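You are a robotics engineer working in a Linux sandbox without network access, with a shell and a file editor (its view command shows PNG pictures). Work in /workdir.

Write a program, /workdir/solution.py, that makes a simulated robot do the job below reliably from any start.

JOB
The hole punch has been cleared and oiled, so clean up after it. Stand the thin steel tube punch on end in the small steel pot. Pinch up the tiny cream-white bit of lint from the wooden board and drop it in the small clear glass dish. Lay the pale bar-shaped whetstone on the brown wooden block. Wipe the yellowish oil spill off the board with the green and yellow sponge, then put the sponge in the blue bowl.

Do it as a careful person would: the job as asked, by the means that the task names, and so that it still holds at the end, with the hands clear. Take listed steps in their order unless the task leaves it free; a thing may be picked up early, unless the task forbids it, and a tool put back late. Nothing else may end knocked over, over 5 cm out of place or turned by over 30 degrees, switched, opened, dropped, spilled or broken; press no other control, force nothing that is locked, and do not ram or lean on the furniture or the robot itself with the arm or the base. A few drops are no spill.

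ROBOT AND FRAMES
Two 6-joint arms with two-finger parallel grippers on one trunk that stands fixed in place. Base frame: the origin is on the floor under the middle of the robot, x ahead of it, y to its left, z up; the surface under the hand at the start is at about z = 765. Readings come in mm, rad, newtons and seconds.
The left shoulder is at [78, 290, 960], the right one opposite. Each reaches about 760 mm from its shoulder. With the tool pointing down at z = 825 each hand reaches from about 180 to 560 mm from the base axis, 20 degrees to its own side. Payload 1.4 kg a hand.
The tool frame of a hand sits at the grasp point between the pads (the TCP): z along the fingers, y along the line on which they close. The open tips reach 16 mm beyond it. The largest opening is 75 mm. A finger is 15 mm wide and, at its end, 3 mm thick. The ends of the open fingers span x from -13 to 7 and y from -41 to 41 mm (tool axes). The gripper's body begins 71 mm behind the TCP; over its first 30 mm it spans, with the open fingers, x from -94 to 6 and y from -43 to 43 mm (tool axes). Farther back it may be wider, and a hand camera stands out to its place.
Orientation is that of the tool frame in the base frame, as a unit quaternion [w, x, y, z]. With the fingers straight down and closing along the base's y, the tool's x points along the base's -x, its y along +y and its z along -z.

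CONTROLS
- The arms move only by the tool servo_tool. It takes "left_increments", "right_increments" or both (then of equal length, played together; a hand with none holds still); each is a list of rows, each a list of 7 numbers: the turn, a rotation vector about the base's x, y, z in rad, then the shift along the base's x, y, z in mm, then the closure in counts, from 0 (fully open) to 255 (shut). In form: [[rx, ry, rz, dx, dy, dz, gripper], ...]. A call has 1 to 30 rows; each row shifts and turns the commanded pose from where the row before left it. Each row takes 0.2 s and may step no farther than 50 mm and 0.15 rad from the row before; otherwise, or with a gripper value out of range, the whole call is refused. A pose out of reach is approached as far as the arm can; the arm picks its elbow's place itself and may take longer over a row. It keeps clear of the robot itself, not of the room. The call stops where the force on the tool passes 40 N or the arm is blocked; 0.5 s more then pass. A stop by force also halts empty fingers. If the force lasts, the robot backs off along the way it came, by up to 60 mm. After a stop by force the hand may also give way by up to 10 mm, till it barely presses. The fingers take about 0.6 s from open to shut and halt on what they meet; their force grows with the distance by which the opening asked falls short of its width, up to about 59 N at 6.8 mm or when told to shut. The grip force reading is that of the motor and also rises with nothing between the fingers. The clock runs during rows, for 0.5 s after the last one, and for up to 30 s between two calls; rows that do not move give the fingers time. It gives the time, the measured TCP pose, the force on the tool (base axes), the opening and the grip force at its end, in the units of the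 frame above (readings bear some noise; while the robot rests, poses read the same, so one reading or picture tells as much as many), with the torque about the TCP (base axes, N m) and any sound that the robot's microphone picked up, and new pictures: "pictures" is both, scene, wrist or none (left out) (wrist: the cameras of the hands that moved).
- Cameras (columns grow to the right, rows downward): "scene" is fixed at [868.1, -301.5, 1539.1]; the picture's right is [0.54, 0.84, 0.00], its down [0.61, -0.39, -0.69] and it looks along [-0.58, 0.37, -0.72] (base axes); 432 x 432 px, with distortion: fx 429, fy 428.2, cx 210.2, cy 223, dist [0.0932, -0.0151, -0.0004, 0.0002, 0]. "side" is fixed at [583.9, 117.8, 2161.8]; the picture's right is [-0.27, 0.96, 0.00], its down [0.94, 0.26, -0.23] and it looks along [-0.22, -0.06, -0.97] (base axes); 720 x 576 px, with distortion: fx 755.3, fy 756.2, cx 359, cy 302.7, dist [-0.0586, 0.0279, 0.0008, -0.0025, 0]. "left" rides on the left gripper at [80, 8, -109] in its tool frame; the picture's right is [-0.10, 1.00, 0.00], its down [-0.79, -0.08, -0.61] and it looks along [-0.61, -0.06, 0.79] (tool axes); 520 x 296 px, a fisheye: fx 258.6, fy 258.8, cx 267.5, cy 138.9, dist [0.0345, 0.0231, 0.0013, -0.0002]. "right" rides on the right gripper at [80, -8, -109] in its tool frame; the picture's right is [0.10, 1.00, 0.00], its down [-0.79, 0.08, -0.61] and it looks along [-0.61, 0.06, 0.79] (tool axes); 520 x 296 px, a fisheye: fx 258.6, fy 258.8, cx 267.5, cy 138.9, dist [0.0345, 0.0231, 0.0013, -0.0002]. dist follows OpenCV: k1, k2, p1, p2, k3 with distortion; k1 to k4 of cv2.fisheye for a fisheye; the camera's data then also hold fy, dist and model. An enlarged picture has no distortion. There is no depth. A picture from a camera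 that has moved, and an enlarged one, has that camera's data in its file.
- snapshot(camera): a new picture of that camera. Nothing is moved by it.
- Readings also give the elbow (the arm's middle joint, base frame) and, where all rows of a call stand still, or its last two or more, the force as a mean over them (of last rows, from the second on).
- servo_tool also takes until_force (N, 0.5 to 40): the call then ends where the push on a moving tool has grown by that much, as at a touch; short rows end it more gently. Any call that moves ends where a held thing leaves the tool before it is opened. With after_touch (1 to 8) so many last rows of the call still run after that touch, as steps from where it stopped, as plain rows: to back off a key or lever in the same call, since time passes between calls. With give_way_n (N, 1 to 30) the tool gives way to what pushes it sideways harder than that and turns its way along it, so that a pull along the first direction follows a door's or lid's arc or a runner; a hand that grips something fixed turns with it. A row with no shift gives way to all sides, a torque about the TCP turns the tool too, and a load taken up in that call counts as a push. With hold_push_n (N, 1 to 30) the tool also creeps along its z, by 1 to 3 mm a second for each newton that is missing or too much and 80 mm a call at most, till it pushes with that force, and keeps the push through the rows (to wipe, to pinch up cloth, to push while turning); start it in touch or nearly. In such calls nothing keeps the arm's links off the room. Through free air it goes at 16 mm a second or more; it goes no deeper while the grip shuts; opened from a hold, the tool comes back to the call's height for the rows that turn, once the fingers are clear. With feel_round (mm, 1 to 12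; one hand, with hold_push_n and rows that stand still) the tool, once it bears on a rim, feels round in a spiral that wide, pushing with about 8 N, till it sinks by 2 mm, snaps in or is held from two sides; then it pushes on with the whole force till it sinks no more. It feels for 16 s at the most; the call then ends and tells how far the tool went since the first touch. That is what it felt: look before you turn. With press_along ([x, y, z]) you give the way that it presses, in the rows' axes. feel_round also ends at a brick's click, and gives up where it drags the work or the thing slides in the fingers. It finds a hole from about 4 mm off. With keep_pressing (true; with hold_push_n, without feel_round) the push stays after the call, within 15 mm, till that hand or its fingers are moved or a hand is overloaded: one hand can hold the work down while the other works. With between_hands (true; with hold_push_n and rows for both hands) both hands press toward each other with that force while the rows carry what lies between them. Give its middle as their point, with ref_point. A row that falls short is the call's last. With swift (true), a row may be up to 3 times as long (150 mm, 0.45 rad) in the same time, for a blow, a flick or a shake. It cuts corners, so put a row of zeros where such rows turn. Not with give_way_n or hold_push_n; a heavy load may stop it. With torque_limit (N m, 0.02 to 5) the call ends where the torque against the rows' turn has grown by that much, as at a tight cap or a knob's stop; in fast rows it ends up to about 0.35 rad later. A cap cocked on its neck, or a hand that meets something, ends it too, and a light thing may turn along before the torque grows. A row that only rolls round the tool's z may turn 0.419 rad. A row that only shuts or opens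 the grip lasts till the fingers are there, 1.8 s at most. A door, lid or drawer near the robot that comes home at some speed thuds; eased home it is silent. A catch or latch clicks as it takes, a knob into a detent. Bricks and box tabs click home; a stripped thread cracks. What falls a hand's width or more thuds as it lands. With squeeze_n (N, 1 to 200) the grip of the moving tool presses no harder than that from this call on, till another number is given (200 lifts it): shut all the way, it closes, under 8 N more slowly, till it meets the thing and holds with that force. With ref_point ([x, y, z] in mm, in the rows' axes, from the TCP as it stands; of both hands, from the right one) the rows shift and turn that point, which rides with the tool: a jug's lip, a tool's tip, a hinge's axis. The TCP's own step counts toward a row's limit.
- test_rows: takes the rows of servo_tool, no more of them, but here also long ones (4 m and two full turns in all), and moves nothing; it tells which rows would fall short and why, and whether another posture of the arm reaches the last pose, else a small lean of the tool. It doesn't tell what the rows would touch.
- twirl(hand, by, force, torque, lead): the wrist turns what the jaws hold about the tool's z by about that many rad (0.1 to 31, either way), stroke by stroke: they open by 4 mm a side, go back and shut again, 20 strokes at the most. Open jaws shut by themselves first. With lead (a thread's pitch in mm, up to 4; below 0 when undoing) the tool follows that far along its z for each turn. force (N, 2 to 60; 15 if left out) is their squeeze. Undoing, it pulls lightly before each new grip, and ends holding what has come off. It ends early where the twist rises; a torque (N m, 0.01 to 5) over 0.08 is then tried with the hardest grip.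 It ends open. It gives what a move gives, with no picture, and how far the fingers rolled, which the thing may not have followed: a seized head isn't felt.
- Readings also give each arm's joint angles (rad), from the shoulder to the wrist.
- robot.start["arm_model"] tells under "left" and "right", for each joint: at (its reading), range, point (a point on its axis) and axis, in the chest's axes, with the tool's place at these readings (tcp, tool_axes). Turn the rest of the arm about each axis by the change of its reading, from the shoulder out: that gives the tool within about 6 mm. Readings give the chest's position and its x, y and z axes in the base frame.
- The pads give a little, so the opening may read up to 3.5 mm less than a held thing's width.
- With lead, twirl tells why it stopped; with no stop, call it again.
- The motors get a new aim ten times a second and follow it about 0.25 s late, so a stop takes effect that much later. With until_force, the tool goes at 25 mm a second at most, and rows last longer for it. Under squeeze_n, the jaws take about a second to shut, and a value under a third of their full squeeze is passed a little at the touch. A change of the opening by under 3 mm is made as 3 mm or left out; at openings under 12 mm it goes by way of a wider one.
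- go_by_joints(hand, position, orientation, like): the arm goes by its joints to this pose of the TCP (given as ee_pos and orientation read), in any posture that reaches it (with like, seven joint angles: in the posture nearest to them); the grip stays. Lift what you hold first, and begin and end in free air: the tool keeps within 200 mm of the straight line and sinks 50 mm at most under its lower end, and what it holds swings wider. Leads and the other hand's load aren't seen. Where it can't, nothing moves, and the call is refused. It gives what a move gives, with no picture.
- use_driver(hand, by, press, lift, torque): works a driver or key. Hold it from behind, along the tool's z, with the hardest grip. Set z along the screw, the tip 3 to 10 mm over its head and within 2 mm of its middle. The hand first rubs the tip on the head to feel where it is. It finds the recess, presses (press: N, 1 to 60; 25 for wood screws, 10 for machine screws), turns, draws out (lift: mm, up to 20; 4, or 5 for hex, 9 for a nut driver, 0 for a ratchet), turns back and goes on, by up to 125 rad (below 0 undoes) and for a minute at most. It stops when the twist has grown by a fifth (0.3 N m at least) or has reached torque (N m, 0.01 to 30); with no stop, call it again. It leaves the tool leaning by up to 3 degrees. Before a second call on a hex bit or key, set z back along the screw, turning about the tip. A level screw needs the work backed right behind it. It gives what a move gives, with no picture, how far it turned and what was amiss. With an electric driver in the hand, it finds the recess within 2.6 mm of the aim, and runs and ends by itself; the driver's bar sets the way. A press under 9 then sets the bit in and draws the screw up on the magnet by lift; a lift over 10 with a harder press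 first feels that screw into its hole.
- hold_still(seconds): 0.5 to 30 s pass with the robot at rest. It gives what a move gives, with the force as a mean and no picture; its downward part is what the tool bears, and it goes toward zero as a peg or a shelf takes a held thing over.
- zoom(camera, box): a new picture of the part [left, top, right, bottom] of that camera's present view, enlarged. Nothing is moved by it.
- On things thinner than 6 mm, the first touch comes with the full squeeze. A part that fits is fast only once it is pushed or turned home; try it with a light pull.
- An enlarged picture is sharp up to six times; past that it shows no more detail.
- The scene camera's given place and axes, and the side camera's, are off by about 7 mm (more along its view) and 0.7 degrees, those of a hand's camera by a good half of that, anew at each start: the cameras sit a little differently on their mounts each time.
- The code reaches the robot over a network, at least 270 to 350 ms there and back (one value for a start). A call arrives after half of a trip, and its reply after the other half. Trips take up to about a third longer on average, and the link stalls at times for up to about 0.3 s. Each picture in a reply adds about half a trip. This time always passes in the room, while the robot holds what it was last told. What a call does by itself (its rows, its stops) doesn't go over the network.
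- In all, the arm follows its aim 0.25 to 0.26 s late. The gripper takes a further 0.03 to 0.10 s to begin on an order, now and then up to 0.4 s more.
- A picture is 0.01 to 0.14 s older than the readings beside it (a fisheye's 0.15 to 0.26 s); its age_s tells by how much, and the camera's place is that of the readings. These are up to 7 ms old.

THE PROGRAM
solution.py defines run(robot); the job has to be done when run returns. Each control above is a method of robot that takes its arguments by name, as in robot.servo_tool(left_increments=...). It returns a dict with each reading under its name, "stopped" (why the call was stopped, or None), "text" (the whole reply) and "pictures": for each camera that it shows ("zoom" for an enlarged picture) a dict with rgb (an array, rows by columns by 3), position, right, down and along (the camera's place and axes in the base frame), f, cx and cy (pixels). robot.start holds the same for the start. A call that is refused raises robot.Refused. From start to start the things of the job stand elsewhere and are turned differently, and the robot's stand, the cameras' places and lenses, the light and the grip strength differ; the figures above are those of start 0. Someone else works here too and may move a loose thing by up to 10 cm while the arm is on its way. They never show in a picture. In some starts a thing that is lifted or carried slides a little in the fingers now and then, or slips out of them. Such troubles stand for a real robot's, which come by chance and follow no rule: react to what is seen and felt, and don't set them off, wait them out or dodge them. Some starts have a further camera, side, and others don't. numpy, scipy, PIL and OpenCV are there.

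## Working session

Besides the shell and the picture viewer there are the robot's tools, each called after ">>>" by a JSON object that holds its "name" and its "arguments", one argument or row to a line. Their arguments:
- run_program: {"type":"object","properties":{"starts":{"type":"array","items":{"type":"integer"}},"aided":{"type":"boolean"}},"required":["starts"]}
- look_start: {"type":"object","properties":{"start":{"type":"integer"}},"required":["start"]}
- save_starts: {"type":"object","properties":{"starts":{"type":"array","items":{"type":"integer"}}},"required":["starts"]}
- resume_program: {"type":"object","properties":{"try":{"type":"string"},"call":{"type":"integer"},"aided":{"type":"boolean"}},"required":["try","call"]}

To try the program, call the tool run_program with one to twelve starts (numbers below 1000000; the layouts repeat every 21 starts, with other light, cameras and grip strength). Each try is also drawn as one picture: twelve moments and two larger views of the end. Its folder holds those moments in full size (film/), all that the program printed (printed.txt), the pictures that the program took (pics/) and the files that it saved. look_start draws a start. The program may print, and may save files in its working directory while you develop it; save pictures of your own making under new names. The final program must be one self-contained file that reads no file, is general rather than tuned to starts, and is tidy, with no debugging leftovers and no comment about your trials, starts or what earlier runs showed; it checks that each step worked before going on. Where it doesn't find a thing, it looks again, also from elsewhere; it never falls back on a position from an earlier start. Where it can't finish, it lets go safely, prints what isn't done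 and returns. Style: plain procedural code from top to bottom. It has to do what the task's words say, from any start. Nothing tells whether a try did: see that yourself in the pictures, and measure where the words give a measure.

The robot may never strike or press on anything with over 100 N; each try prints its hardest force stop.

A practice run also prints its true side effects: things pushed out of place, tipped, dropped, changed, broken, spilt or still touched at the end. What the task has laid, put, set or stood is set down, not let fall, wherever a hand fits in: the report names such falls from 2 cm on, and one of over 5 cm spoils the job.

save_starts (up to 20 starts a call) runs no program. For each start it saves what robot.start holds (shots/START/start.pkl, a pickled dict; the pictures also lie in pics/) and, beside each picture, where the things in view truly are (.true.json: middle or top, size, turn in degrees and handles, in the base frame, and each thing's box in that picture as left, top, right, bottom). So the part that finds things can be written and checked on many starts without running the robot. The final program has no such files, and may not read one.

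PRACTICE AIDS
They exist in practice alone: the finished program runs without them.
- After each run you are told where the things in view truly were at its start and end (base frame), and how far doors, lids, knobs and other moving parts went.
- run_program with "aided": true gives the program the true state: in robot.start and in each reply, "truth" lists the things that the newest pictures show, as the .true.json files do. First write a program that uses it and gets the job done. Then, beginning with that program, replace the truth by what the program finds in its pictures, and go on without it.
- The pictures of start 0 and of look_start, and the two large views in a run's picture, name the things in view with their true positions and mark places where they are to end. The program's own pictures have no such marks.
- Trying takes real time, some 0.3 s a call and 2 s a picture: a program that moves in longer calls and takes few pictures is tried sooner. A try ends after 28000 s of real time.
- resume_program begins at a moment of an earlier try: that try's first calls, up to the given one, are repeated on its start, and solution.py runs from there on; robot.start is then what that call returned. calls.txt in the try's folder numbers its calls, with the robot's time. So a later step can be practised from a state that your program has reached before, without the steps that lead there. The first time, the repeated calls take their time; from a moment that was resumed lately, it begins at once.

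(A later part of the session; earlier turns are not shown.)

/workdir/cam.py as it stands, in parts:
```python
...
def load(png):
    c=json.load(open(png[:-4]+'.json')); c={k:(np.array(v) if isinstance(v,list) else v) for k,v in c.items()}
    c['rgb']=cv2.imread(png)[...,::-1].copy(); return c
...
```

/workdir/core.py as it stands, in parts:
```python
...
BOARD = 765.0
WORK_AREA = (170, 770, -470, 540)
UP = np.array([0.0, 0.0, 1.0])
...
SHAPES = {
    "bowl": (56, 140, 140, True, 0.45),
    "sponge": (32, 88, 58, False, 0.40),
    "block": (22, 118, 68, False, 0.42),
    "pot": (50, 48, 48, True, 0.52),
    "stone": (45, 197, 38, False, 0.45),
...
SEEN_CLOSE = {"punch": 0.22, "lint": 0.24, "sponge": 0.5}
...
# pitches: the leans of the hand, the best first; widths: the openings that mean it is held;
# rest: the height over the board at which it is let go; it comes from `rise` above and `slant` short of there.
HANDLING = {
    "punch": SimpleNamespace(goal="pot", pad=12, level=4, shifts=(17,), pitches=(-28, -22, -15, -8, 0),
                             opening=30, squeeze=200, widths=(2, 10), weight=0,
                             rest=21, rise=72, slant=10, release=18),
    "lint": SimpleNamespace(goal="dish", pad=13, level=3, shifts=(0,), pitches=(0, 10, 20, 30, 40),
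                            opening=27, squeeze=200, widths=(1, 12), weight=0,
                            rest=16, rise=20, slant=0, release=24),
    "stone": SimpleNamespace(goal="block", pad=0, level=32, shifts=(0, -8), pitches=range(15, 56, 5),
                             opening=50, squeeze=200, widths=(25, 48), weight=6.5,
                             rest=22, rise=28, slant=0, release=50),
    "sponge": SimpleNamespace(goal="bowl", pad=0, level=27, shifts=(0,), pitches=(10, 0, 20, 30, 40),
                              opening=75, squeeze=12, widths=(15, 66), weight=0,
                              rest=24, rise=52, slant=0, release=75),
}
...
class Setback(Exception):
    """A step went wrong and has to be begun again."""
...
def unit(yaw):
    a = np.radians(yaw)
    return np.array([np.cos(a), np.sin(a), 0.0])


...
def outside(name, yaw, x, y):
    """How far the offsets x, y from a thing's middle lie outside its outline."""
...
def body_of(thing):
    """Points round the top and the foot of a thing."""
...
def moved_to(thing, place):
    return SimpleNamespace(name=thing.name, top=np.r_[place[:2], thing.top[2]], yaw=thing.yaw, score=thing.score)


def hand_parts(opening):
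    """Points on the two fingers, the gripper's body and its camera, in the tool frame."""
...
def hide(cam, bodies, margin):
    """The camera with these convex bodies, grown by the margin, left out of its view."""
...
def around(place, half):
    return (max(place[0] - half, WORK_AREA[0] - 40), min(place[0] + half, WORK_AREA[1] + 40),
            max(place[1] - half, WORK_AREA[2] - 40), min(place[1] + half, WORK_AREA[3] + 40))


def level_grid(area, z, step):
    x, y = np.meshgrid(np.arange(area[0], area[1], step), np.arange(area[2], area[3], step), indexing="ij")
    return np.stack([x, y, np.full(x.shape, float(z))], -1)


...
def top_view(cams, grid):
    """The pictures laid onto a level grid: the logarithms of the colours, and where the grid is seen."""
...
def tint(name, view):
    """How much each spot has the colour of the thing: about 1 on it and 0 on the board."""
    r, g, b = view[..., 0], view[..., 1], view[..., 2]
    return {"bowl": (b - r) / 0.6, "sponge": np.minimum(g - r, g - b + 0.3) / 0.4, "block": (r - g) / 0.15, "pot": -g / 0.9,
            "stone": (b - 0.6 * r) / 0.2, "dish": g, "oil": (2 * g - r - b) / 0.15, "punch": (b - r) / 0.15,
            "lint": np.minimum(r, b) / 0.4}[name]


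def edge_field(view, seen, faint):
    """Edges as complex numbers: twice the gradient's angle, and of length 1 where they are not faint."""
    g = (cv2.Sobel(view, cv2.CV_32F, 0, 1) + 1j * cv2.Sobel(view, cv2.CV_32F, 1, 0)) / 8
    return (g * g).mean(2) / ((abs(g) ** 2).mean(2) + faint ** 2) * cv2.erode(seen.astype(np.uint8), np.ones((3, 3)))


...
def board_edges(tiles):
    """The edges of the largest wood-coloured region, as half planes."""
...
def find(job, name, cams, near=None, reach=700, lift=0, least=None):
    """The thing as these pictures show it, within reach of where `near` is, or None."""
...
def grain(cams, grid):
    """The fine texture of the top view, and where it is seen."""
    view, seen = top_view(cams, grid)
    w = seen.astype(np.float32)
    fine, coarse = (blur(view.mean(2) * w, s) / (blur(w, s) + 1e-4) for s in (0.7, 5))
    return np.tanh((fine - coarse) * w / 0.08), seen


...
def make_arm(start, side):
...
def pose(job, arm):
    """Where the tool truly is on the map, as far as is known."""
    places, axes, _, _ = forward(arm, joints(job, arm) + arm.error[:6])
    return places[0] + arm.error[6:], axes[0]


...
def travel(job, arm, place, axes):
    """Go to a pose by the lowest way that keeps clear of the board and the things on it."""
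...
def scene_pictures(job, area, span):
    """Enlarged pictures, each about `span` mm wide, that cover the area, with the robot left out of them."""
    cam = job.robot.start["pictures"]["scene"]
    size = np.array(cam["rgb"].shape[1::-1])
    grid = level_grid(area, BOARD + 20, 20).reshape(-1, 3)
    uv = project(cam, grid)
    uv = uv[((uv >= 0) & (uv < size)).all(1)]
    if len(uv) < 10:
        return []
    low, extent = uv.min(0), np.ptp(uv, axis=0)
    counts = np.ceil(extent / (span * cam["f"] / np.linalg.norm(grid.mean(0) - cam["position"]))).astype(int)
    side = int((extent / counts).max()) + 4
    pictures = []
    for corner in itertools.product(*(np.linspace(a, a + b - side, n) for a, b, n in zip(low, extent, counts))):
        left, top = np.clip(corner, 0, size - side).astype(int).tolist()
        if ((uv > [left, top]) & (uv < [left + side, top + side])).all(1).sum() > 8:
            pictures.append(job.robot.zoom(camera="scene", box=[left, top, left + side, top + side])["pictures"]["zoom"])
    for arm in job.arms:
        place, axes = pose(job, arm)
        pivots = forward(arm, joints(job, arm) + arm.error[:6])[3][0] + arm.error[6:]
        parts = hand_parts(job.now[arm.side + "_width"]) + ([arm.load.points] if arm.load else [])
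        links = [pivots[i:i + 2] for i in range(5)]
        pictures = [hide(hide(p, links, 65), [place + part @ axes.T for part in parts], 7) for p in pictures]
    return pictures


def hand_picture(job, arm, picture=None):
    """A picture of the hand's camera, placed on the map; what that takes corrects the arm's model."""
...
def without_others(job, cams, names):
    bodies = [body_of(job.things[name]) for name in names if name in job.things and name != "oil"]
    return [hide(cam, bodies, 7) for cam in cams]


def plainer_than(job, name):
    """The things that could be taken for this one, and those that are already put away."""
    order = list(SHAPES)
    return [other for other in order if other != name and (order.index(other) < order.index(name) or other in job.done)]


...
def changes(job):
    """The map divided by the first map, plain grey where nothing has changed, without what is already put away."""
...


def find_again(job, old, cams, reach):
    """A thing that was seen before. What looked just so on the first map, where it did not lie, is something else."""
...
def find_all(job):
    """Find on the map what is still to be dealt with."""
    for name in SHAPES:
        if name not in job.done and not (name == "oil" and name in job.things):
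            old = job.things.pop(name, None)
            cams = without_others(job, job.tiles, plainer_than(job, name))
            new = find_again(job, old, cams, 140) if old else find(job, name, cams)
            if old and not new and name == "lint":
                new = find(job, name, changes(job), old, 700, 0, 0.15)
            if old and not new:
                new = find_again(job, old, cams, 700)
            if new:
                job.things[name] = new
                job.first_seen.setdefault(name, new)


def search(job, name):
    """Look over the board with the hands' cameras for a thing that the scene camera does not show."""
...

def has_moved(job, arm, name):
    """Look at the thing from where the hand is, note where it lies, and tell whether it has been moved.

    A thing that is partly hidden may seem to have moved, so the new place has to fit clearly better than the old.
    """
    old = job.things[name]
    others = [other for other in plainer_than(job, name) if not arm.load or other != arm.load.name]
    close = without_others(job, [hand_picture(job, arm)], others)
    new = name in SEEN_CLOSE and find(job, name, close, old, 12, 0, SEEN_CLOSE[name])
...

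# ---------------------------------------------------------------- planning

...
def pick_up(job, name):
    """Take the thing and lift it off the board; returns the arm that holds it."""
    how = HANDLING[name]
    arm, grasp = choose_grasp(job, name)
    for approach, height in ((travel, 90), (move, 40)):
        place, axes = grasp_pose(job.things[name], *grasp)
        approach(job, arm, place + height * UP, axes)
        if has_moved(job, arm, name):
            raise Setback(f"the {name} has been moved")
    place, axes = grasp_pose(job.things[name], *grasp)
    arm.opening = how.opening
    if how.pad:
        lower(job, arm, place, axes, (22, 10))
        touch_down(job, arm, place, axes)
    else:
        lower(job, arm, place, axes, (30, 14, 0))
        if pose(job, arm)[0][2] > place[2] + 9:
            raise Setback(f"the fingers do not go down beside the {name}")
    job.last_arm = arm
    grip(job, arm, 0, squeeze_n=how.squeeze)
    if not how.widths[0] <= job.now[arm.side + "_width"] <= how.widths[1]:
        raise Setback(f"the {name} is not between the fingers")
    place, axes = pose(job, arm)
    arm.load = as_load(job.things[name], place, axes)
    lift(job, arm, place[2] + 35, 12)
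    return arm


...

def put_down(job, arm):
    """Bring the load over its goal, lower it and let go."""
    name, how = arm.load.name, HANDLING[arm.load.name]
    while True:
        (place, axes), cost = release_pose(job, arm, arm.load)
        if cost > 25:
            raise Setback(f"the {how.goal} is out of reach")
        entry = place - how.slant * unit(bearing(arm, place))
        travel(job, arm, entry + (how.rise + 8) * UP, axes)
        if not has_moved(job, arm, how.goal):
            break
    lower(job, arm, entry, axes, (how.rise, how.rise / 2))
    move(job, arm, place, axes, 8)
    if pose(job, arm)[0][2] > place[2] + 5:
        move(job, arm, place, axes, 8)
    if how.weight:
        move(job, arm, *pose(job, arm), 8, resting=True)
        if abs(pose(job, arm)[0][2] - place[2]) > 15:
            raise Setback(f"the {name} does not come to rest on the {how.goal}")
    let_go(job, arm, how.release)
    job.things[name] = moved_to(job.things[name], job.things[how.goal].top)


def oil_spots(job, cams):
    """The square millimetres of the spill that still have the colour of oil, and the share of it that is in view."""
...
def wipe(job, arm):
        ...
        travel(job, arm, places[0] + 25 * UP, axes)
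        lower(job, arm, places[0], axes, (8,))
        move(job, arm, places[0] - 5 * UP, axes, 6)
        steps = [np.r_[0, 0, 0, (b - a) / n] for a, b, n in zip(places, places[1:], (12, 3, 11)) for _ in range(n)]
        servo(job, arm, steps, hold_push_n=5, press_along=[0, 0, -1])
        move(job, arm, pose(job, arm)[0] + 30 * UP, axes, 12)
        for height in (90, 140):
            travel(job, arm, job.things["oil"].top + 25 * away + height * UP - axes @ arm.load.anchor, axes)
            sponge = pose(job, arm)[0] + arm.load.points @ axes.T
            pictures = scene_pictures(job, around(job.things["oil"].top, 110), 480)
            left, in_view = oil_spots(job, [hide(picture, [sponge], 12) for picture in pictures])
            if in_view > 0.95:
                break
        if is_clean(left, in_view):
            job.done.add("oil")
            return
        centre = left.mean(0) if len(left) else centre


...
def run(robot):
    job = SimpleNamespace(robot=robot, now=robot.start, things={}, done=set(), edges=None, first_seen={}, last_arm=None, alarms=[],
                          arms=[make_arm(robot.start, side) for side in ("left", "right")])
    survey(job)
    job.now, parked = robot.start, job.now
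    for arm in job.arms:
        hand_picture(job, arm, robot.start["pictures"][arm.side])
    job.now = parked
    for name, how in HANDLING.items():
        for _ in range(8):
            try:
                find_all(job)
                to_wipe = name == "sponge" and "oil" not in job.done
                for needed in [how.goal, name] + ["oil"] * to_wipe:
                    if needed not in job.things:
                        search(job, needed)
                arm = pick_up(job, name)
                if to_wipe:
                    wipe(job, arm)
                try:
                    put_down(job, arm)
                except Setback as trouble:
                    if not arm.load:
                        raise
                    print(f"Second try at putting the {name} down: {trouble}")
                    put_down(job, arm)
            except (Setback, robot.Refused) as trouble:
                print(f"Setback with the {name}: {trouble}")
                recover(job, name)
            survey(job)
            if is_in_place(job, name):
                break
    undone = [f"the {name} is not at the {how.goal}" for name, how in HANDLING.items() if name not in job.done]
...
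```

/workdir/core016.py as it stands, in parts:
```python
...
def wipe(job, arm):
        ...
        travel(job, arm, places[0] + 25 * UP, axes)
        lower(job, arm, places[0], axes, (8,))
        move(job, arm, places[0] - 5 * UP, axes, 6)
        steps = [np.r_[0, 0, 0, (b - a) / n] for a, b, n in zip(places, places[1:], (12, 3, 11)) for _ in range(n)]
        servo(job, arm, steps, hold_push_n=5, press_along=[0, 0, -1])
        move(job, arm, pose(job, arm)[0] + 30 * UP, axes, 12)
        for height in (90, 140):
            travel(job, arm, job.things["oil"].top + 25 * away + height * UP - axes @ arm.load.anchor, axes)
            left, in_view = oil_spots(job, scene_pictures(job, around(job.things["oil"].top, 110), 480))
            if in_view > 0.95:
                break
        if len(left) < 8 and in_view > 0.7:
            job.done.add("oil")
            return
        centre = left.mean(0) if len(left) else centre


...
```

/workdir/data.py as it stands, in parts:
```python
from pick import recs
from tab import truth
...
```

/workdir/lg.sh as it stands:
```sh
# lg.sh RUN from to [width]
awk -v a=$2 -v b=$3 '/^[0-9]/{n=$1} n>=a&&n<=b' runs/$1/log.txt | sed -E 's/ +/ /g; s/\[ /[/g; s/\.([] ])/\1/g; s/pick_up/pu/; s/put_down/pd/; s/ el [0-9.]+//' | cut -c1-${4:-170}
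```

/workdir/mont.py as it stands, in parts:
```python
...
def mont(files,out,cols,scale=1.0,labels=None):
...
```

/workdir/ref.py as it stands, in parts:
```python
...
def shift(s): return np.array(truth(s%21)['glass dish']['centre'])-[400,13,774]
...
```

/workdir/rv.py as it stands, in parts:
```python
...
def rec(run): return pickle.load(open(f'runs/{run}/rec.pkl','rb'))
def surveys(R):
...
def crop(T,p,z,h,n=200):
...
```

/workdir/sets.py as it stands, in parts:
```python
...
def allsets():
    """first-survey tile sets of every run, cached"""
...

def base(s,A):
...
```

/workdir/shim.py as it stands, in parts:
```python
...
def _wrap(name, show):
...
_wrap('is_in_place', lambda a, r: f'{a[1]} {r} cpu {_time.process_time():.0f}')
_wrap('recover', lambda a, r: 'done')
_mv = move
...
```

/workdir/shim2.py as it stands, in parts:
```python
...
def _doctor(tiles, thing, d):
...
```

```bash
cd /workdir; cat > d25.py <<'E'
import glob,pickle,sys
from core import *
from multiprocessing import Pool
def agree(tiles,thing,cams,d=np.zeros(3),step=1.25):
    h,l,w,_,_=SHAPES[thing.name]
    grid=level_grid(around(thing.top,l/2+25),thing.top[2],step)
    then,known=grain(tiles,grid); now,seen=grain(cams,grid+d)
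    off=grid-thing.top
    body=outside(thing.name,thing.yaw,off[...,0],off[...,1])<4
    part=known&seen&body
    if part.sum()<20: return 0,0
    return part.sum()/body.sum(),np.corrcoef(then[part],now[part])[0,1]
def one(f):
    out=[]
    for o in pickle.load(open(f,'rb')):
        t=o['things'][o['name']]; job=SimpleNamespace(things=o['things'],edges=o['edges'],done=o['done'])
        others=[x for x in plainer_than(job,t.name) if x!=o['load']]
        close=without_others(job,[o['close']],others)
        c=find(job,t.name,close,t,8,0,0.01)
        wa=agree(o['tiles'],t,close)
        if o['scene'] is None: out.append((t.name,f[5:-4],o['n'],-1,0,0,0,c.score if c else 0,*wa)); continue
        sh,r=agree(o['tiles'],t,o['scene'])
        mv=max(agree(o['tiles'],t,o['scene'],unit(t.yaw+a)*12)[1] for a in (0,90,180,270))
        mv2=max(agree(o['tiles'],t,o['scene'],unit(t.yaw+a)*30)[1] for a in (0,90,180,270))
        out.append((t.name,f[5:-4],o['n'],sh,r,mv,mv2,c.score if c else 0,*wa))
    return out
with Pool(2) as p: O=sum(p.map(one,sorted(glob.glob('v/hm/*.pkl'))),[])
for n in SHAPES:
    L=[o for o in O if o[0]==n]
    if L: print(n,'share/r/r12/r30 close');print('   ',' '.join(f'{o[3]:.1f}/{o[4]:.2f}/{o[5]:.2f}/{o[6]:.2f} c{o[7]:.2f}|' if o[3]>=0 else f'c{o[7]:.2f}|' for o in L).replace('0.','.'))
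E
export OMP_NUM_THREADS=1; time python3 d25.py
```

```text
bowl share/r/r12/r30 close
    .6/.55/.04/.03 c.20| .6/.41/.11/.16 c.19| .6/.52/.21/.10 c.22| .3/.52/.02/.05 c.22| .6/.87/.06/.05 c.24| .2/.73/.28/.20 c.28| .6/.55/.23/.03 c.27| .5/.61/.24/.14 c.25| .1/.82/.42/.23 c.27| .5/.56/.13/.07 c.19| .7/.70/.06/.03 c.31| .5/.46/.09/.14 c.26| .6/.54/.17/.05 c.32| .7/.65/.01/.08 c.27| .6/.55/.23/.13 c.28| .5/.55/.21/.05 c.25|
sponge share/r/r12/r30 close
    1.0/.64/.28/.12 c.59| .9/.43/.34/.14 c.64| 1.0/.67/.38/.22 c.67| .5/.39/.18/.29 c.77| 1.0/.61/.25/.14 c.73| .6/.40/.23/.08 c.79| .9/.68/.20/.07 c.63| .4/.55/.31/.25 c.80| c.71| c.81| c.67| c.60| c.72| c.80| c.87| c.87| c.70| c.87| c.72| c.69| c.68| c.62| c.73| c.85| c.77| c.73| c.70| c.69| c.75| c.69| c.63| c.53| c.71| c.65|
block share/r/r12/r30 close
    .2/.32/.19/.16 c.04| .4/.68/.56/.41 c.00| .6/.96/.67/.73 c.00| .5/.98/.81/.50 c.00| .5/.47/.25/.37 c.04| .4/.97/.89/.84 c.00| .4/.96/.77/.47 c.07| .5/.89/.58/.62 c.01| .6/.97/.56/.49 c.01| .4/.94/.68/.82 c.00| .3/.97/.71/.61 c.00| .4/.83/.45/.48 c.05| .2/.38/.05/.10 c.00| .5/.98/.83/.72 c.00| .5/.25/.19/.18 c.00| .3/.73/.27/.29 c.00| .4/.50/.30/.20 c.00|
pot share/r/r12/r30 close
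    .9/.97/.13/.03 c.02| 1.0/.99/.10/.12 c.00| .9/.99/.14/.13 c.00| .9/.99/.16/.08 c.17| .9/.95/.02/.18 c.02| .9/.93/-.01/-.07 c.02| 1.0/.96/.03/.13 c.00| 1.0/.99/-.00/.18 c.00| .9/.98/.04/.08 c.20| .9/.97/.11/.07 c.26| 1.0/.98/-.07/.19 c.00| .9/.98/.05/.08 c.00| 1.0/.98/-.01/.18 c.00| .8/.98/.07/.16 c.48| 1.0/.99/.03/.10 c.00| .9/.96/.04/.12 c.14|
stone share/r/r12/r30 close
    .7/.93/.74/.64 c.24| .6/.92/.73/.63 c.05| .8/.95/.73/.62 c.18| .7/.77/.52/.44 c.03| .8/.89/.65/.55 c.19| .6/.77/.52/.45 c.02| .9/.96/.79/.67 c.16| 1.0/.85/.69/.60 c.03| .8/.99/.84/.72 c.22| .7/.86/.71/.62 c.16| 1.0/.97/.74/.57 c.19| .7/.79/.50/.34 c.04| .8/.99/.89/.79 c.16| .7/.80/.69/.58 c.05| 1.0/.99/.81/.72 c.34| .8/.82/.69/.65 c.32| 1.0/.94/.52/.46 c.19| .5/.85/.37/.40 c.07| .6/.96/.83/.72 c.27| .5/.91/.77/.65 c.15| .8/.95/.84/.72 c.20| .8/.63/.50/.42 c.05| .9/.97/.83/.71 c.17| 1.0/.66/.53/.42 c.07| 1.0/.99/.74/.65 c.25| .5/.84/.55/.53 c.16| 1.0/.95/.82/.75 c.18| .8/.62/.52/.52 c.06| 1.0/.98/.79/.63 c.37| 1.0/.82/.66/.56 c.34| 1.0/.94/.72/.49 c.23| .6/.88/.57/.41 c.08| 1.0/.95/.78/.70 c.23| 1.0/.62/.46/.42 c.10| .8/.99/.76/.65 c.31| .5/.94/.69/.61 c.22|
dish share/r/r12/r30 close
    .8/.91/.09/-.00 c.41| .9/.84/.12/.11 c.43| .9/.98/.04/.12 c.45| .6/.97/.14/.05 c.44| .8/.96/.04/.10 c.37| .6/.95/.14/.05 c.43| .9/.96/.05/.25 c.40| .9/.84/.04/.08 c.41| .6/.96/.12/.08 c.48| .9/.92/.03/.03 c.49| .8/.92/-.04/.10 c.45| .6/.87/.19/.29 c.47| 1.0/.98/-.01/.25 c.47| .7/.95/.06/.10 c.42| .9/.96/.01/.21 c.41| .5/.63/.12/.25 c.44|
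punch share/r/r12/r30 close
    c.28| c.45| c.39| c.48| c.27| c.35| c.21| .7/.81/.76/.42 c.18| c.42| c.32| c.48| c.40| c.47| c.31| c.47| c.32| c.44| 1.0/.78/.55/.43 c.12| .2/.92/.41/.24 c.00| c.30| c.41| c.32| c.46| c.45| c.39| c.33| c.44| c.38| c.46| c.28| c.43| c.31| c.48| 1.0/.61/.42/.36 c.27| c.44| c.41| c.41|
lint share/r/r12/r30 close
    c.84| c.83| c.69| c.70| c.87| c.86| c.85| c.81| c.77| c.69| c.82| c.83| c.87| c.83| c.74| c.78| c.82| c.75| c.83| c.82| c.80| c.83| c.88| c.83| c.85| c.80| c.83| c.85| c.84| c.85| c.87| c.84|
real	1m5.063s
user	1m59.418s
sys	0m1.098s
```

```bash
cd /workdir; bash lg.sh 018_start90 26 75 150 | grep -E "find (punch)|TRUE.*punch|is_in|choose|pu/grip" | head -30; cat > d26.py <<'E'
from rv import *
R=rec('018_start90'); S=surveys(R)
print([len(s) for s in S][:6])
p=np.array([527,-150,0])
mont([crop(S[i],p,768,90,300) for i in (0,1,2)],'v/a.png',3,1,['0','1','2'])
E
python3 d26.py
```

```text
 TRUE 26 punch [474.0, -139.0, 881.0] yaw 12.0 tilt 84 [842.0, 920.0] | to [464 -165 906] err [-1 -0 3] 0.4
 TRUE 29 punch [475.0, -151.0, 877.0] yaw 12.0 tilt 85 [837.0, 916.0] | to [464 -165 898] err [-0 0 -3] 0.8
 TRUE 30 punch [477.0, -151.0, 846.0] yaw 18.0 tilt 86 [807.0, 885.0] | to [464 -165 862] err [1 1 3] 0.5
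 TRUE 31 punch [487.0, -149.0, 807.0] yaw 20.0 tilt 85 [768.0, 846.0] | to [473 -162 826] err [0 -1 -1] 0.4
 TRUE 32 punch [527.0, -144.0, 768.0] yaw 15.0 tilt 150 [764.0, 772.0]
 is_in_place punch False cpu 66
 find punch s none
 find punch s none
 find punch w none
 find punch w none
 find punch w none
 find punch w [371.8 -431.2 768 ] 48 s0.42
 find punch s none
 find punch w none
 find punch w none
 find punch w none
 find punch w none
 find punch w none
 find punch w none
 find punch w none
 find punch w none
 choose_grasp right (0, -28, 17)
 find punch w none
 find punch s none
 find punch w none
 find punch w none
 find punch s none
 find punch w none
[11, 11, 11, 11, 11, 11]
```

View /workdir/v/a.png

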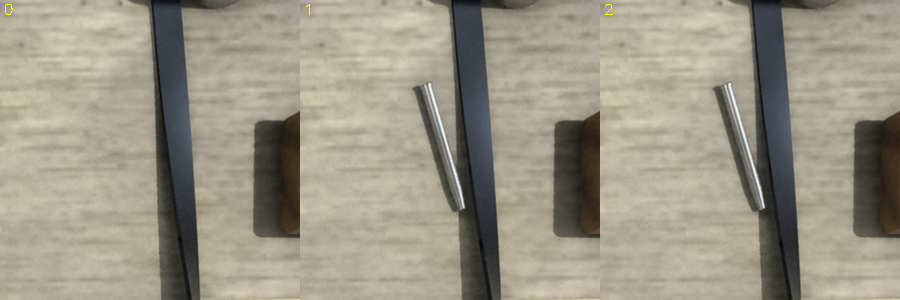

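```bash
cd /workdir; cat > d27.py <<'E'
import glob,pickle,sys
import core
from core import *
from multiprocessing import Pool
g=core.__dict__; g['_log']=print; g['_MOVED']=[]
exec(open('shim2.py').read().split('_sp = ')[0],g)
def peak(tiles,thing,cams):
    step=1.25 if thing.name in('punch','lint','dish') else 2
    grid=level_grid(around(thing.top,SHAPES[thing.name][1]/2+110),thing.top[2],step)
    then,known=grain(tiles,grid); now,seen=grain(cams,grid)
    body=known&(outside(thing.name,thing.yaw,*np.moveaxis(grid-thing.top,2,0)[:2])<4)
    if not body.any(): return 99,0,0
    x,y,w,h=cv2.boundingRect(body.astype(np.uint8))
    def under(a,b): return cv2.matchTemplate(a.astype(np.float32),b[y:y+h,x:x+w].astype(np.float32),cv2.TM_CCORR)
    t=then*body
    share=under(seen,body)/body.sum()
    fit=under(now,t)/np.sqrt((under(now**2,body)*under(seen,t**2)).clip(1e-3))*share.clip(0,1)**P*(share>0.1)
    _,best,_,at=cv2.minMaxLoc(fit)
    return np.hypot(at[0]-x,at[1]-y)*step,best,share[y,x]
P=float(sys.argv[1])
def one(f):
    out=[]; rng=np.random.default_rng(1)
    for o in pickle.load(open(f,'rb')):
        t=o['things'][o['name']]
        if o['scene'] is None: continue
        a=peak(o['tiles'],t,o['scene']); ms=[]
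        for k in range(3):
            d=unit(t.yaw+(rng.uniform(0,360) if k else 180*rng.integers(2)))*rng.uniform(12,100)
            # the map shows it at top+d: shift the whole map there, the thing with its ground
            T=core._doctor(o['tiles'],t,d)
            ms.append(peak(T,moved_to(t,t.top+d),o['scene'])[0])
        out.append((t.name,f[5:-4],o['n'],a,ms))
    return out
with Pool(2) as p: O=sum(p.map(one,sorted(glob.glob('v/hm/*.pkl'))),[])
for n in SHAPES:
    L=[o for o in O if o[0]==n]
    if L: print(n,len(L),'false alarms',[(o[1][-2:],o[2],round(o[3][0]),round(float(o[3][2]),1)) for o in L if o[3][0]>4],'missed',sum(m<=4 for o in L for m in o[4]),'of',3*len(L), 'least peak',round(min(o[3][1] for o in L),2))
E
export OMP_NUM_THREADS=1; time python3 d27.py 0.25
```

```text
bowl 16 false alarms [] missed 0 of 48 least peak 0.36
sponge 8 false alarms [('44', 122, 33, 0.9), ('51', 125, 74, 0.5), ('51', 146, 62, 0.6), ('60', 108, 97, 0.4)] missed 0 of 24 least peak 0.38
block 17 false alarms [('44', 94, 4, 0.2), ('51', 104, 6, 0.4), ('80', 92, 19, 0.5), ('83', 97, 9, 0.4)] missed 0 of 51 least peak 0.39
pot 16 false alarms [] missed 0 of 48 least peak 0.92
stone 36 false alarms [] missed 0 of 108 least peak 0.6
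dish 16 false alarms [] missed 0 of 48 least peak 0.5
punch 4 false alarms [] missed 0 of 12 least peak 0.59
real	3m29.614s
user	5m19.710s
sys	0m47.403s
```

```bash
cd /workdir; python3 - <<'E'
s=open('core.py').read()
def rep(old,new):
    global s
    assert s.count(old)==1,(s.count(old),old); s=s.replace(old,new)

# load masked with a wider margin everywhere
rep('''        parts = hand_parts(job.now[arm.side + "_width"]) + ([arm.load.points] if arm.load else [])
        links = [pivots[i:i + 2] for i in range(5)]
        pictures = [hide(hide(p, links, 65), [place + part @ axes.T for part in parts], 7) for p in pictures]
''','''        links = [pivots[i:i + 2] for i in range(5)]
        hand = [place + part @ axes.T for part in hand_parts(job.now[arm.side + "_width"])]
        load = [place + arm.load.points @ axes.T] if arm.load else []
        pictures = [hide(hide(hide(picture, links, 65), hand, 7), load, 12) for picture in pictures]
''')
rep('''            sponge = pose(job, arm)[0] + arm.load.points @ axes.T
            pictures = scene_pictures(job, around(job.things["oil"].top, 110), 480)
            left, in_view = oil_spots(job, [hide(picture, [sponge], 12) for picture in pictures])
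''','''            left, in_view = oil_spots(job, scene_pictures(job, around(job.things["oil"].top, 110), 480))
''')

a=s.index('def has_moved('); b=s.index('# ---------------------------------------------------------------- planning')
s=s[:a]+'''def is_where_mapped(job, thing, cams):
    """Whether the part of the thing that these pictures show fits its picture on the map best without a shift."""
    _, length, width, _, _ = SHAPES[thing.name]
    step = 1.25 if length < 80 else 2
    grid = level_grid(around(thing.top, length / 2 + 110), thing.top[2], step)
    (mapped, known), (now, seen) = grain(job.tiles, grid), grain(cams, grid)
    body = known & (outside(thing.name, thing.yaw, grid[..., 0] - thing.top[0], grid[..., 1] - thing.top[1]) < 4)
    if not body.any():
        return False
    x, y, w, h = cv2.boundingRect(body.astype(np.uint8))
    share, product, power_now, power_mapped = (
        cv2.matchTemplate(np.float32(image), np.float32(kernel * body)[y:y + h, x:x + w], cv2.TM_CCORR) / body.sum()
        for image, kernel in ((seen, 1), (now, mapped), (now ** 2, 1), (seen, mapped ** 2)))
    fit = product / np.sqrt((power_now * power_mapped).clip(1e-6)) * share.clip(0) ** 0.25 * (share > 0.1)
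    _, peak, _, at = cv2.minMaxLoc(fit)
    return peak > 0.25 and step * np.hypot(at[0] - x, at[1] - y) < 3 + width / 16


def seems_moved(job, arm, name):
    """Look at the thing from where the hand is, and tell whether it seems to have left its place on the map.

    A thing that the hand hides may seem so as well; once it has been looked at afresh, its place is trusted.
    """
    old = job.things[name]
    close = without_others(job, [hand_picture(job, arm)], plainer_than(job, name))
    new = name in SEEN_CLOSE and find(job, name, close, old, 12, 0, SEEN_CLOSE[name])
    if new and abs(new.yaw - old.yaw) < 25:
        job.things[name] = new
        return False
    if name in job.doubted or is_where_mapped(job, old, scene_pictures(job, around(old.top, 150), 480)):
        return False
    job.doubted.add(name)
    return True


def renew_first_map(job, name):
    """If this goal has been moved, let the present map be the one that later maps are compared with."""
    if np.linalg.norm(job.things[name].top - job.first_seen[name].top) > 10:
        job.first_tiles = job.tiles
        job.first_seen.update(job.things)


'''+s[b:]
rep('''        if has_moved(job, arm, name):
            raise Setback(f"the {name} has been moved")
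''','''        if seems_moved(job, arm, name):
            raise Setback(f"the {name} seems to have been moved")
''')
rep('''        if not has_moved(job, arm, how.goal):
            break
''','''        if not seems_moved(job, arm, how.goal):
            break
        look_again(job, arm, how.goal)
''')
rep('''def put_down(job, arm):
''','''def look_again(job, arm, name):
    """Carry the load back to where it was taken, and find its goal anew."""
    place, axes = arm.load.taken
    travel(job, arm, place + 35 * UP, axes)
    job.tiles = scene_pictures(job, WORK_AREA, 330)
    old = job.things.pop(name)
    others = [other for other in plainer_than(job, name) if other != arm.load.name]
    new = find_again(job, old, without_others(job, job.tiles, others), 140)
    if not new or new.score < 0.8 * old.score:
        raise Setback(f"the {name} is not plain to see")
    job.things[name] = new
    renew_first_map(job, name)


def put_down(job, arm):
''')
rep('''                        search(job, needed)
''','''                        search(job, needed)
                renew_first_map(job, how.goal)
''')
rep('''                    if not arm.load:
                        raise
''','''                    if not arm.load or how.goal not in job.things:
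                        raise
''')
rep('''    job = SimpleNamespace(robot=robot, now=robot.start, things={}, done=set(), edges=None, first_seen={}, last_arm=None, alarms=[],
                          arms=[make_arm(robot.start, side) for side in ("left", "right")])
''','''    job = SimpleNamespace(robot=robot, now=robot.start, things={}, first_seen={}, done=set(), doubted=set(), edges=None,
                          arms=[make_arm(robot.start, side) for side in ("left", "right")], last_arm=None)
''')
open('core.py','w').write(s)
E
cat > d28.py <<'E'
import glob,pickle,sys
from core import *
for f in sorted(glob.glob('v/hm/*.pkl')):
    for o in pickle.load(open(f,'rb')):
        t=o['things'][o['name']]
        if o['scene'] is None: continue
        sc=o['scene']
        if o['load']: sc=[hide(p,[o['pose'][0]+o['loadpts']@o['pose'][1].T],12) for p in sc]
        if not is_where_mapped(SimpleNamespace(tiles=o['tiles']),t,sc): print('false alarm',f[5:-4],o['n'],t.name)
E
export OMP_NUM_THREADS=1; time python3 d28.py
cat > d29.py <<'E'
from rv import *
R=rec('018_start90'); S=surveys(R); A,B=S[0],S[1]
job=SimpleNamespace(edges=board_edges(A),things={},first_tiles=A,tiles=B,done=set(),first_seen={})
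ch=changes(job)
t=find(job,'punch',ch,SimpleNamespace(top=np.array([470,-160,768.]),yaw=64),700,0,0.01); print(t)
print(find(job,'punch',[hide(c,[body_of(t)],7) for c in ch],t,700,0,0.01))
print(find(job,'punch',B,t,10,0,0.01))
v,_=top_view(ch,level_grid(WORK_AREA,BOARD,1.4)); cv2.imwrite('v/a.png',(np.exp(v)-10).clip(0,255).astype(np.uint8)[...,::-1])
E
python3 d29.py
```

```text
false alarm 015_start44 94 block
false alarm 015_start44 122 sponge
false alarm 015_start51 125 sponge
false alarm 015_start51 146 sponge
false alarm 015_start60 108 sponge
false alarm 017_start77 77 block
false alarm 017_start80 92 block
false alarm 017_start83 97 block
real	0m9.617s
user	0m8.506s
sys	0m0.943s
Traceback (most recent call last):
  File "/workdir/d29.py", line 4, in <module>
    ch=changes(job)
  File "/workdir/core.py", line 612, in changes
    clear=now["clear"] & first["clear"]), bodies, 10) for now, first in zip(job.tiles, job.first_tiles)]
          ~~~^^^^^^^^^
KeyError: 'clear'
```

View /workdir/v/a.png

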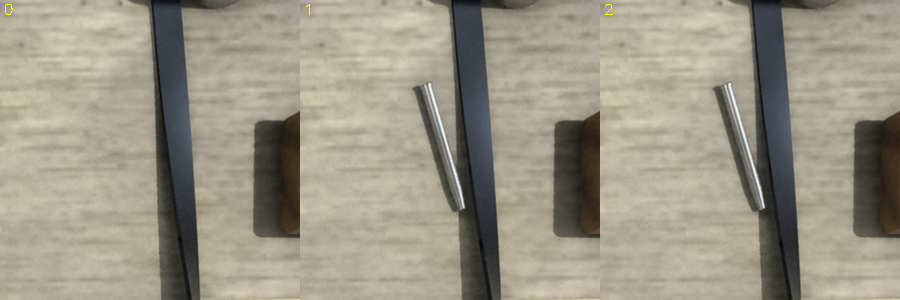

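```bash
cd /workdir; sed -i 's/A,B=S\[0\],S\[1\]/A,B=([hide(c,[],0) for c in S[i]] for i in (0,1))/' d29.py; export OMP_NUM_THREADS=1; python3 d29.py; cp v/a.png v/b.png; cat > d30.py <<'E'
from rv import *
ims=[]
for run,n in (('015_start44',94),('017_start77',77),('017_start80',92),('017_start83',97),('015_start51',125),('015_start60',108)):
    o=[o for o in pickle.load(open(f'v/hm/{run}.pkl','rb')) if o['n']==n][0]; t=o['things'][o['name']]
    sc=o['scene']
    if o['load']: sc=[hide(p,[o['pose'][0]+o['loadpts']@o['pose'][1].T],12) for p in sc]
    ims.append(np.vstack([crop(o['tiles'],t.top,t.top[2],100,170),crop(sc,t.top,t.top[2],100,170)]))
cv2.imwrite('v/a.png',np.hstack(ims))
E
python3 d30.py
```

```text
namespace(name='punch', top=array([ 524.25, -153.25,  768.  ]), yaw=np.float64(17.5), score=0.6337524056434631)
namespace(name='punch', top=array([ 685.5, -122. ,  768. ]), yaw=np.float64(-11.0), score=0.22744427621364594)
namespace(name='punch', top=array([ 523.5, -161.5,  768. ]), yaw=np.float64(-0.5), score=0.12405464053153992)
```

View /workdir/v/a.png

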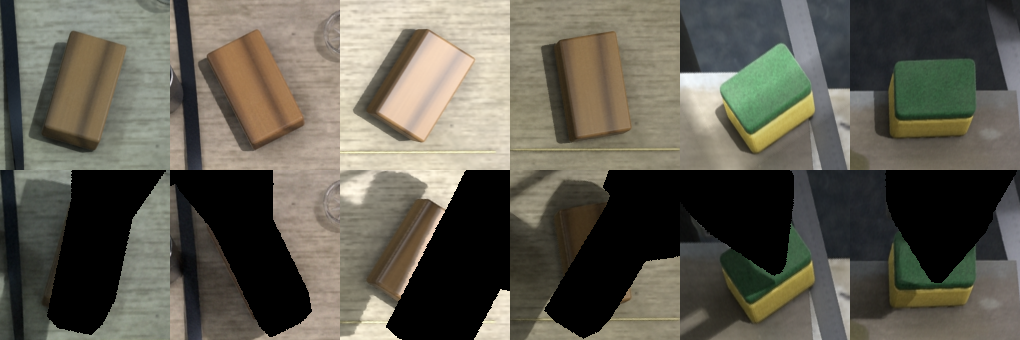

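```bash
cd /workdir; python3 - <<'E'
s=open('core.py').read()
def rep(old,new):
    global s
    assert s.count(old)==1,(s.count(old),old); s=s.replace(old,new)
rep('''# rest: the height over the board at which it is let go; it comes from `rise` above and `slant` short of there.
''','''# rest: the height over the board at which it is let go; it comes from `rise` above and `slant` short of there,
# after a look at the goal from `aside` back along its way.
''')
rep('rest=21, rise=72, slant=10, release=18','rest=21, rise=72, slant=10, aside=0, release=18')
rep('rest=16, rise=20, slant=0, release=24','rest=16, rise=20, slant=0, aside=0, release=24')
rep('rest=22, rise=28, slant=0, release=50','rest=22, rise=28, slant=0, aside=75, release=50')
rep('rest=24, rise=52, slant=0, release=75','rest=24, rise=52, slant=0, aside=0, release=75')
rep('''        travel(job, arm, entry + (how.rise + 8) * UP, axes)
''','''        back = (arm.load.taken[0] - place) * [1, 1, 0]
        travel(job, arm, entry + back * min(1, how.aside / np.linalg.norm(back)) + (how.rise + 8) * UP, axes)
''')
rep('''            if old and not new and name == "lint":
                new = find(job, name, changes(job), old, 700, 0, 0.15)
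''','''            if old and not new and name in HANDLING:
                new = find(job, name, changes(job), old, 700, 0, 0.15 if name == "lint" else 0.33)
''')
open('core.py','w').write(s)
E
cat > d31.py <<'E'
import glob,pickle,sys,core
from sets import *
t0=core.tint
def t1(name,view):
    if name!='sponge': return t0(name,view)
    r,g,b=view[...,0],view[...,1],view[...,2]
    return np.maximum(t0(name,view),((np.minimum(r,g)-b-0.35)/0.4).clip(None,0.6))
def both(*a):
    core.tint=t0; x=find(*a); core.tint=t1; y=find(*a); return x,y
D=[]
for f in sorted(glob.glob('v/hm/*.pkl')):
    for o in pickle.load(open(f,'rb')):
        if o['name']!='sponge': continue
        t=o['things']['sponge']; job=SimpleNamespace(things=o['things'],edges=o['edges'],done=o['done'])
        x,y=both(job,'sponge',without_others(job,[o['close']],plainer_than(job,'sponge')),t,12,0,0.01); D.append((np.linalg.norm(x.top-y.top),y.score-x.score))
D=np.array(D); print('close',len(D),D.max(0),D.min(0))
C=allsets(); D=[]
for s in sorted(C):
    job=base(s,C[s]); cams=without_others(job,C[s],['bowl'])
    x,y=both(job,'sponge',cams,None,700,0,0.01)
    f=find(job,'sponge',[hide(c,[body_of(y)],7) for c in cams],None,700,0,0.01)
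    D.append((np.linalg.norm(x.top-y.top),y.score-x.score,f.score))
D=np.array(D); print('map',len(D),D.max(0),D.min(0))
E
export OMP_NUM_THREADS=1; time python3 d31.py
```

```text
close 34 [0. 0.] [0. 0.]
map 38 [1.00000000e+01 1.25050545e-04 2.35961005e-01] [ 0.         -0.00455868  0.03751302]
real	2m22.106s
user	2m19.048s
sys	0m2.931s
```

```bash
cd /workdir; cat > d32.py <<'E'
exec(open('d31.py').read().split('D=[]')[0])
C=allsets(); ims=[]
for s in sorted(C):
    job=base(s,C[s]); cams=without_others(job,C[s],['bowl'])
    x,y=both(job,'sponge',cams,job.things['sponge'],30,0,0.01)
    if np.linalg.norm(x.top-y.top)>1:
        print(s,x,y); im=crop(C[s],x.top,797,80,320)
        for t,c in((x,(0,0,255)),(y,(255,0,0))):
            P=[t.top+unit(t.yaw)*u*44+unit(t.yaw+90)*v*29-x.top for u,v in((1,1),(1,-1),(-1,-1),(-1,1))]
            cv2.polylines(im,[np.int32([[160+2*p[1],160+2*p[0]] for p in P])],True,c)
        ims.append(im)
cv2.imwrite('v/a.png',np.hstack(ims))
E
export OMP_NUM_THREADS=1; python3 d32.py
```

```text
Traceback (most recent call last):
  File "/workdir/d32.py", line 12, in <module>
    cv2.imwrite('v/a.png',np.hstack(ims))
                          ~~~~~~~~~^^^^^
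ValueError: need at least one array to concatenate
```

View /workdir/v/a.png

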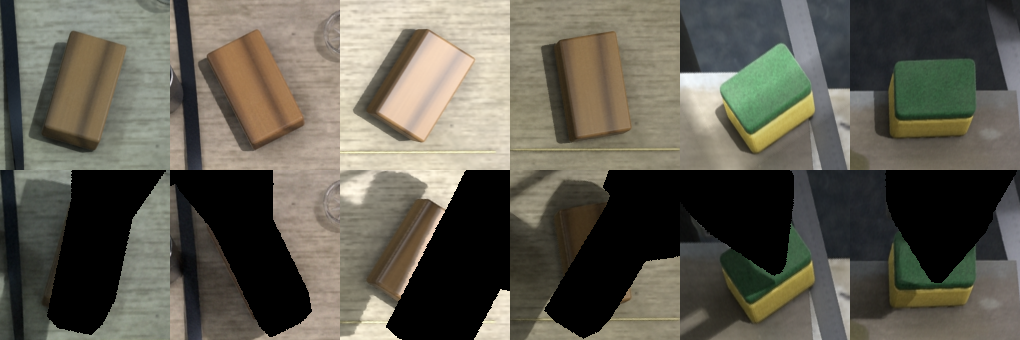

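```bash
cd /workdir; sed -i "s/cams,job.things\['sponge'\],30,0,0.01/cams,None,700,0,0.01/" d32.py; export OMP_NUM_THREADS=1; python3 d32.py
```

```text
74 namespace(name='sponge', top=array([342.5, 320.5, 797. ]), yaw=np.float64(3.0), score=0.6271367073059082) namespace(name='sponge', top=array([352.5, 320.5, 797. ]), yaw=np.float64(1.5), score=0.6254953145980835)
```

View /workdir/v/a.png

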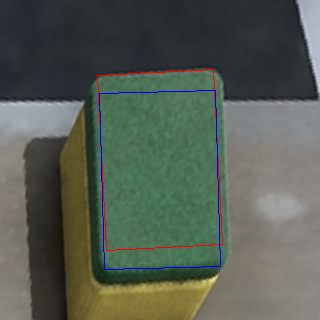

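```bash
cd /workdir; python3 - <<'E'
s=open('core.py').read()
a=s.index('    return {"bowl": (b - r) / 0.6'); b=s.index('def edge_field')
s=s[:a]+'''    green, yellow = np.minimum(g - r, g - b + 0.3) / 0.4, (np.minimum(r, g) - b - 0.35) / 0.4
    return {"bowl": (b - r) / 0.6, "sponge": np.maximum(green, yellow.clip(None, 0.6)), "block": (r - g) / 0.15,
            "pot": -g / 0.9, "stone": (b - 0.6 * r) / 0.2, "dish": g, "oil": (2 * g - r - b) / 0.15,
            "punch": (b - r) / 0.15, "lint": np.minimum(r, b) / 0.4}[name]


'''+s[b:]
open('core.py','w').write(s)
s=open('shim.py').read()
s=s.replace("_wrap('recover',","_wrap('is_where_mapped', lambda a, r: f'{a[1].name} {r}')\n_wrap('recover',")
open('shim.py','w').write(s)
E
(cat core.py shim.py; echo "_MOVED=['pot','dish','block','bowl']"; cat shim2.py) > solution.py; python3 -c "import ast;ast.parse(open('solution.py').read())"
```

```text
(no output)
```

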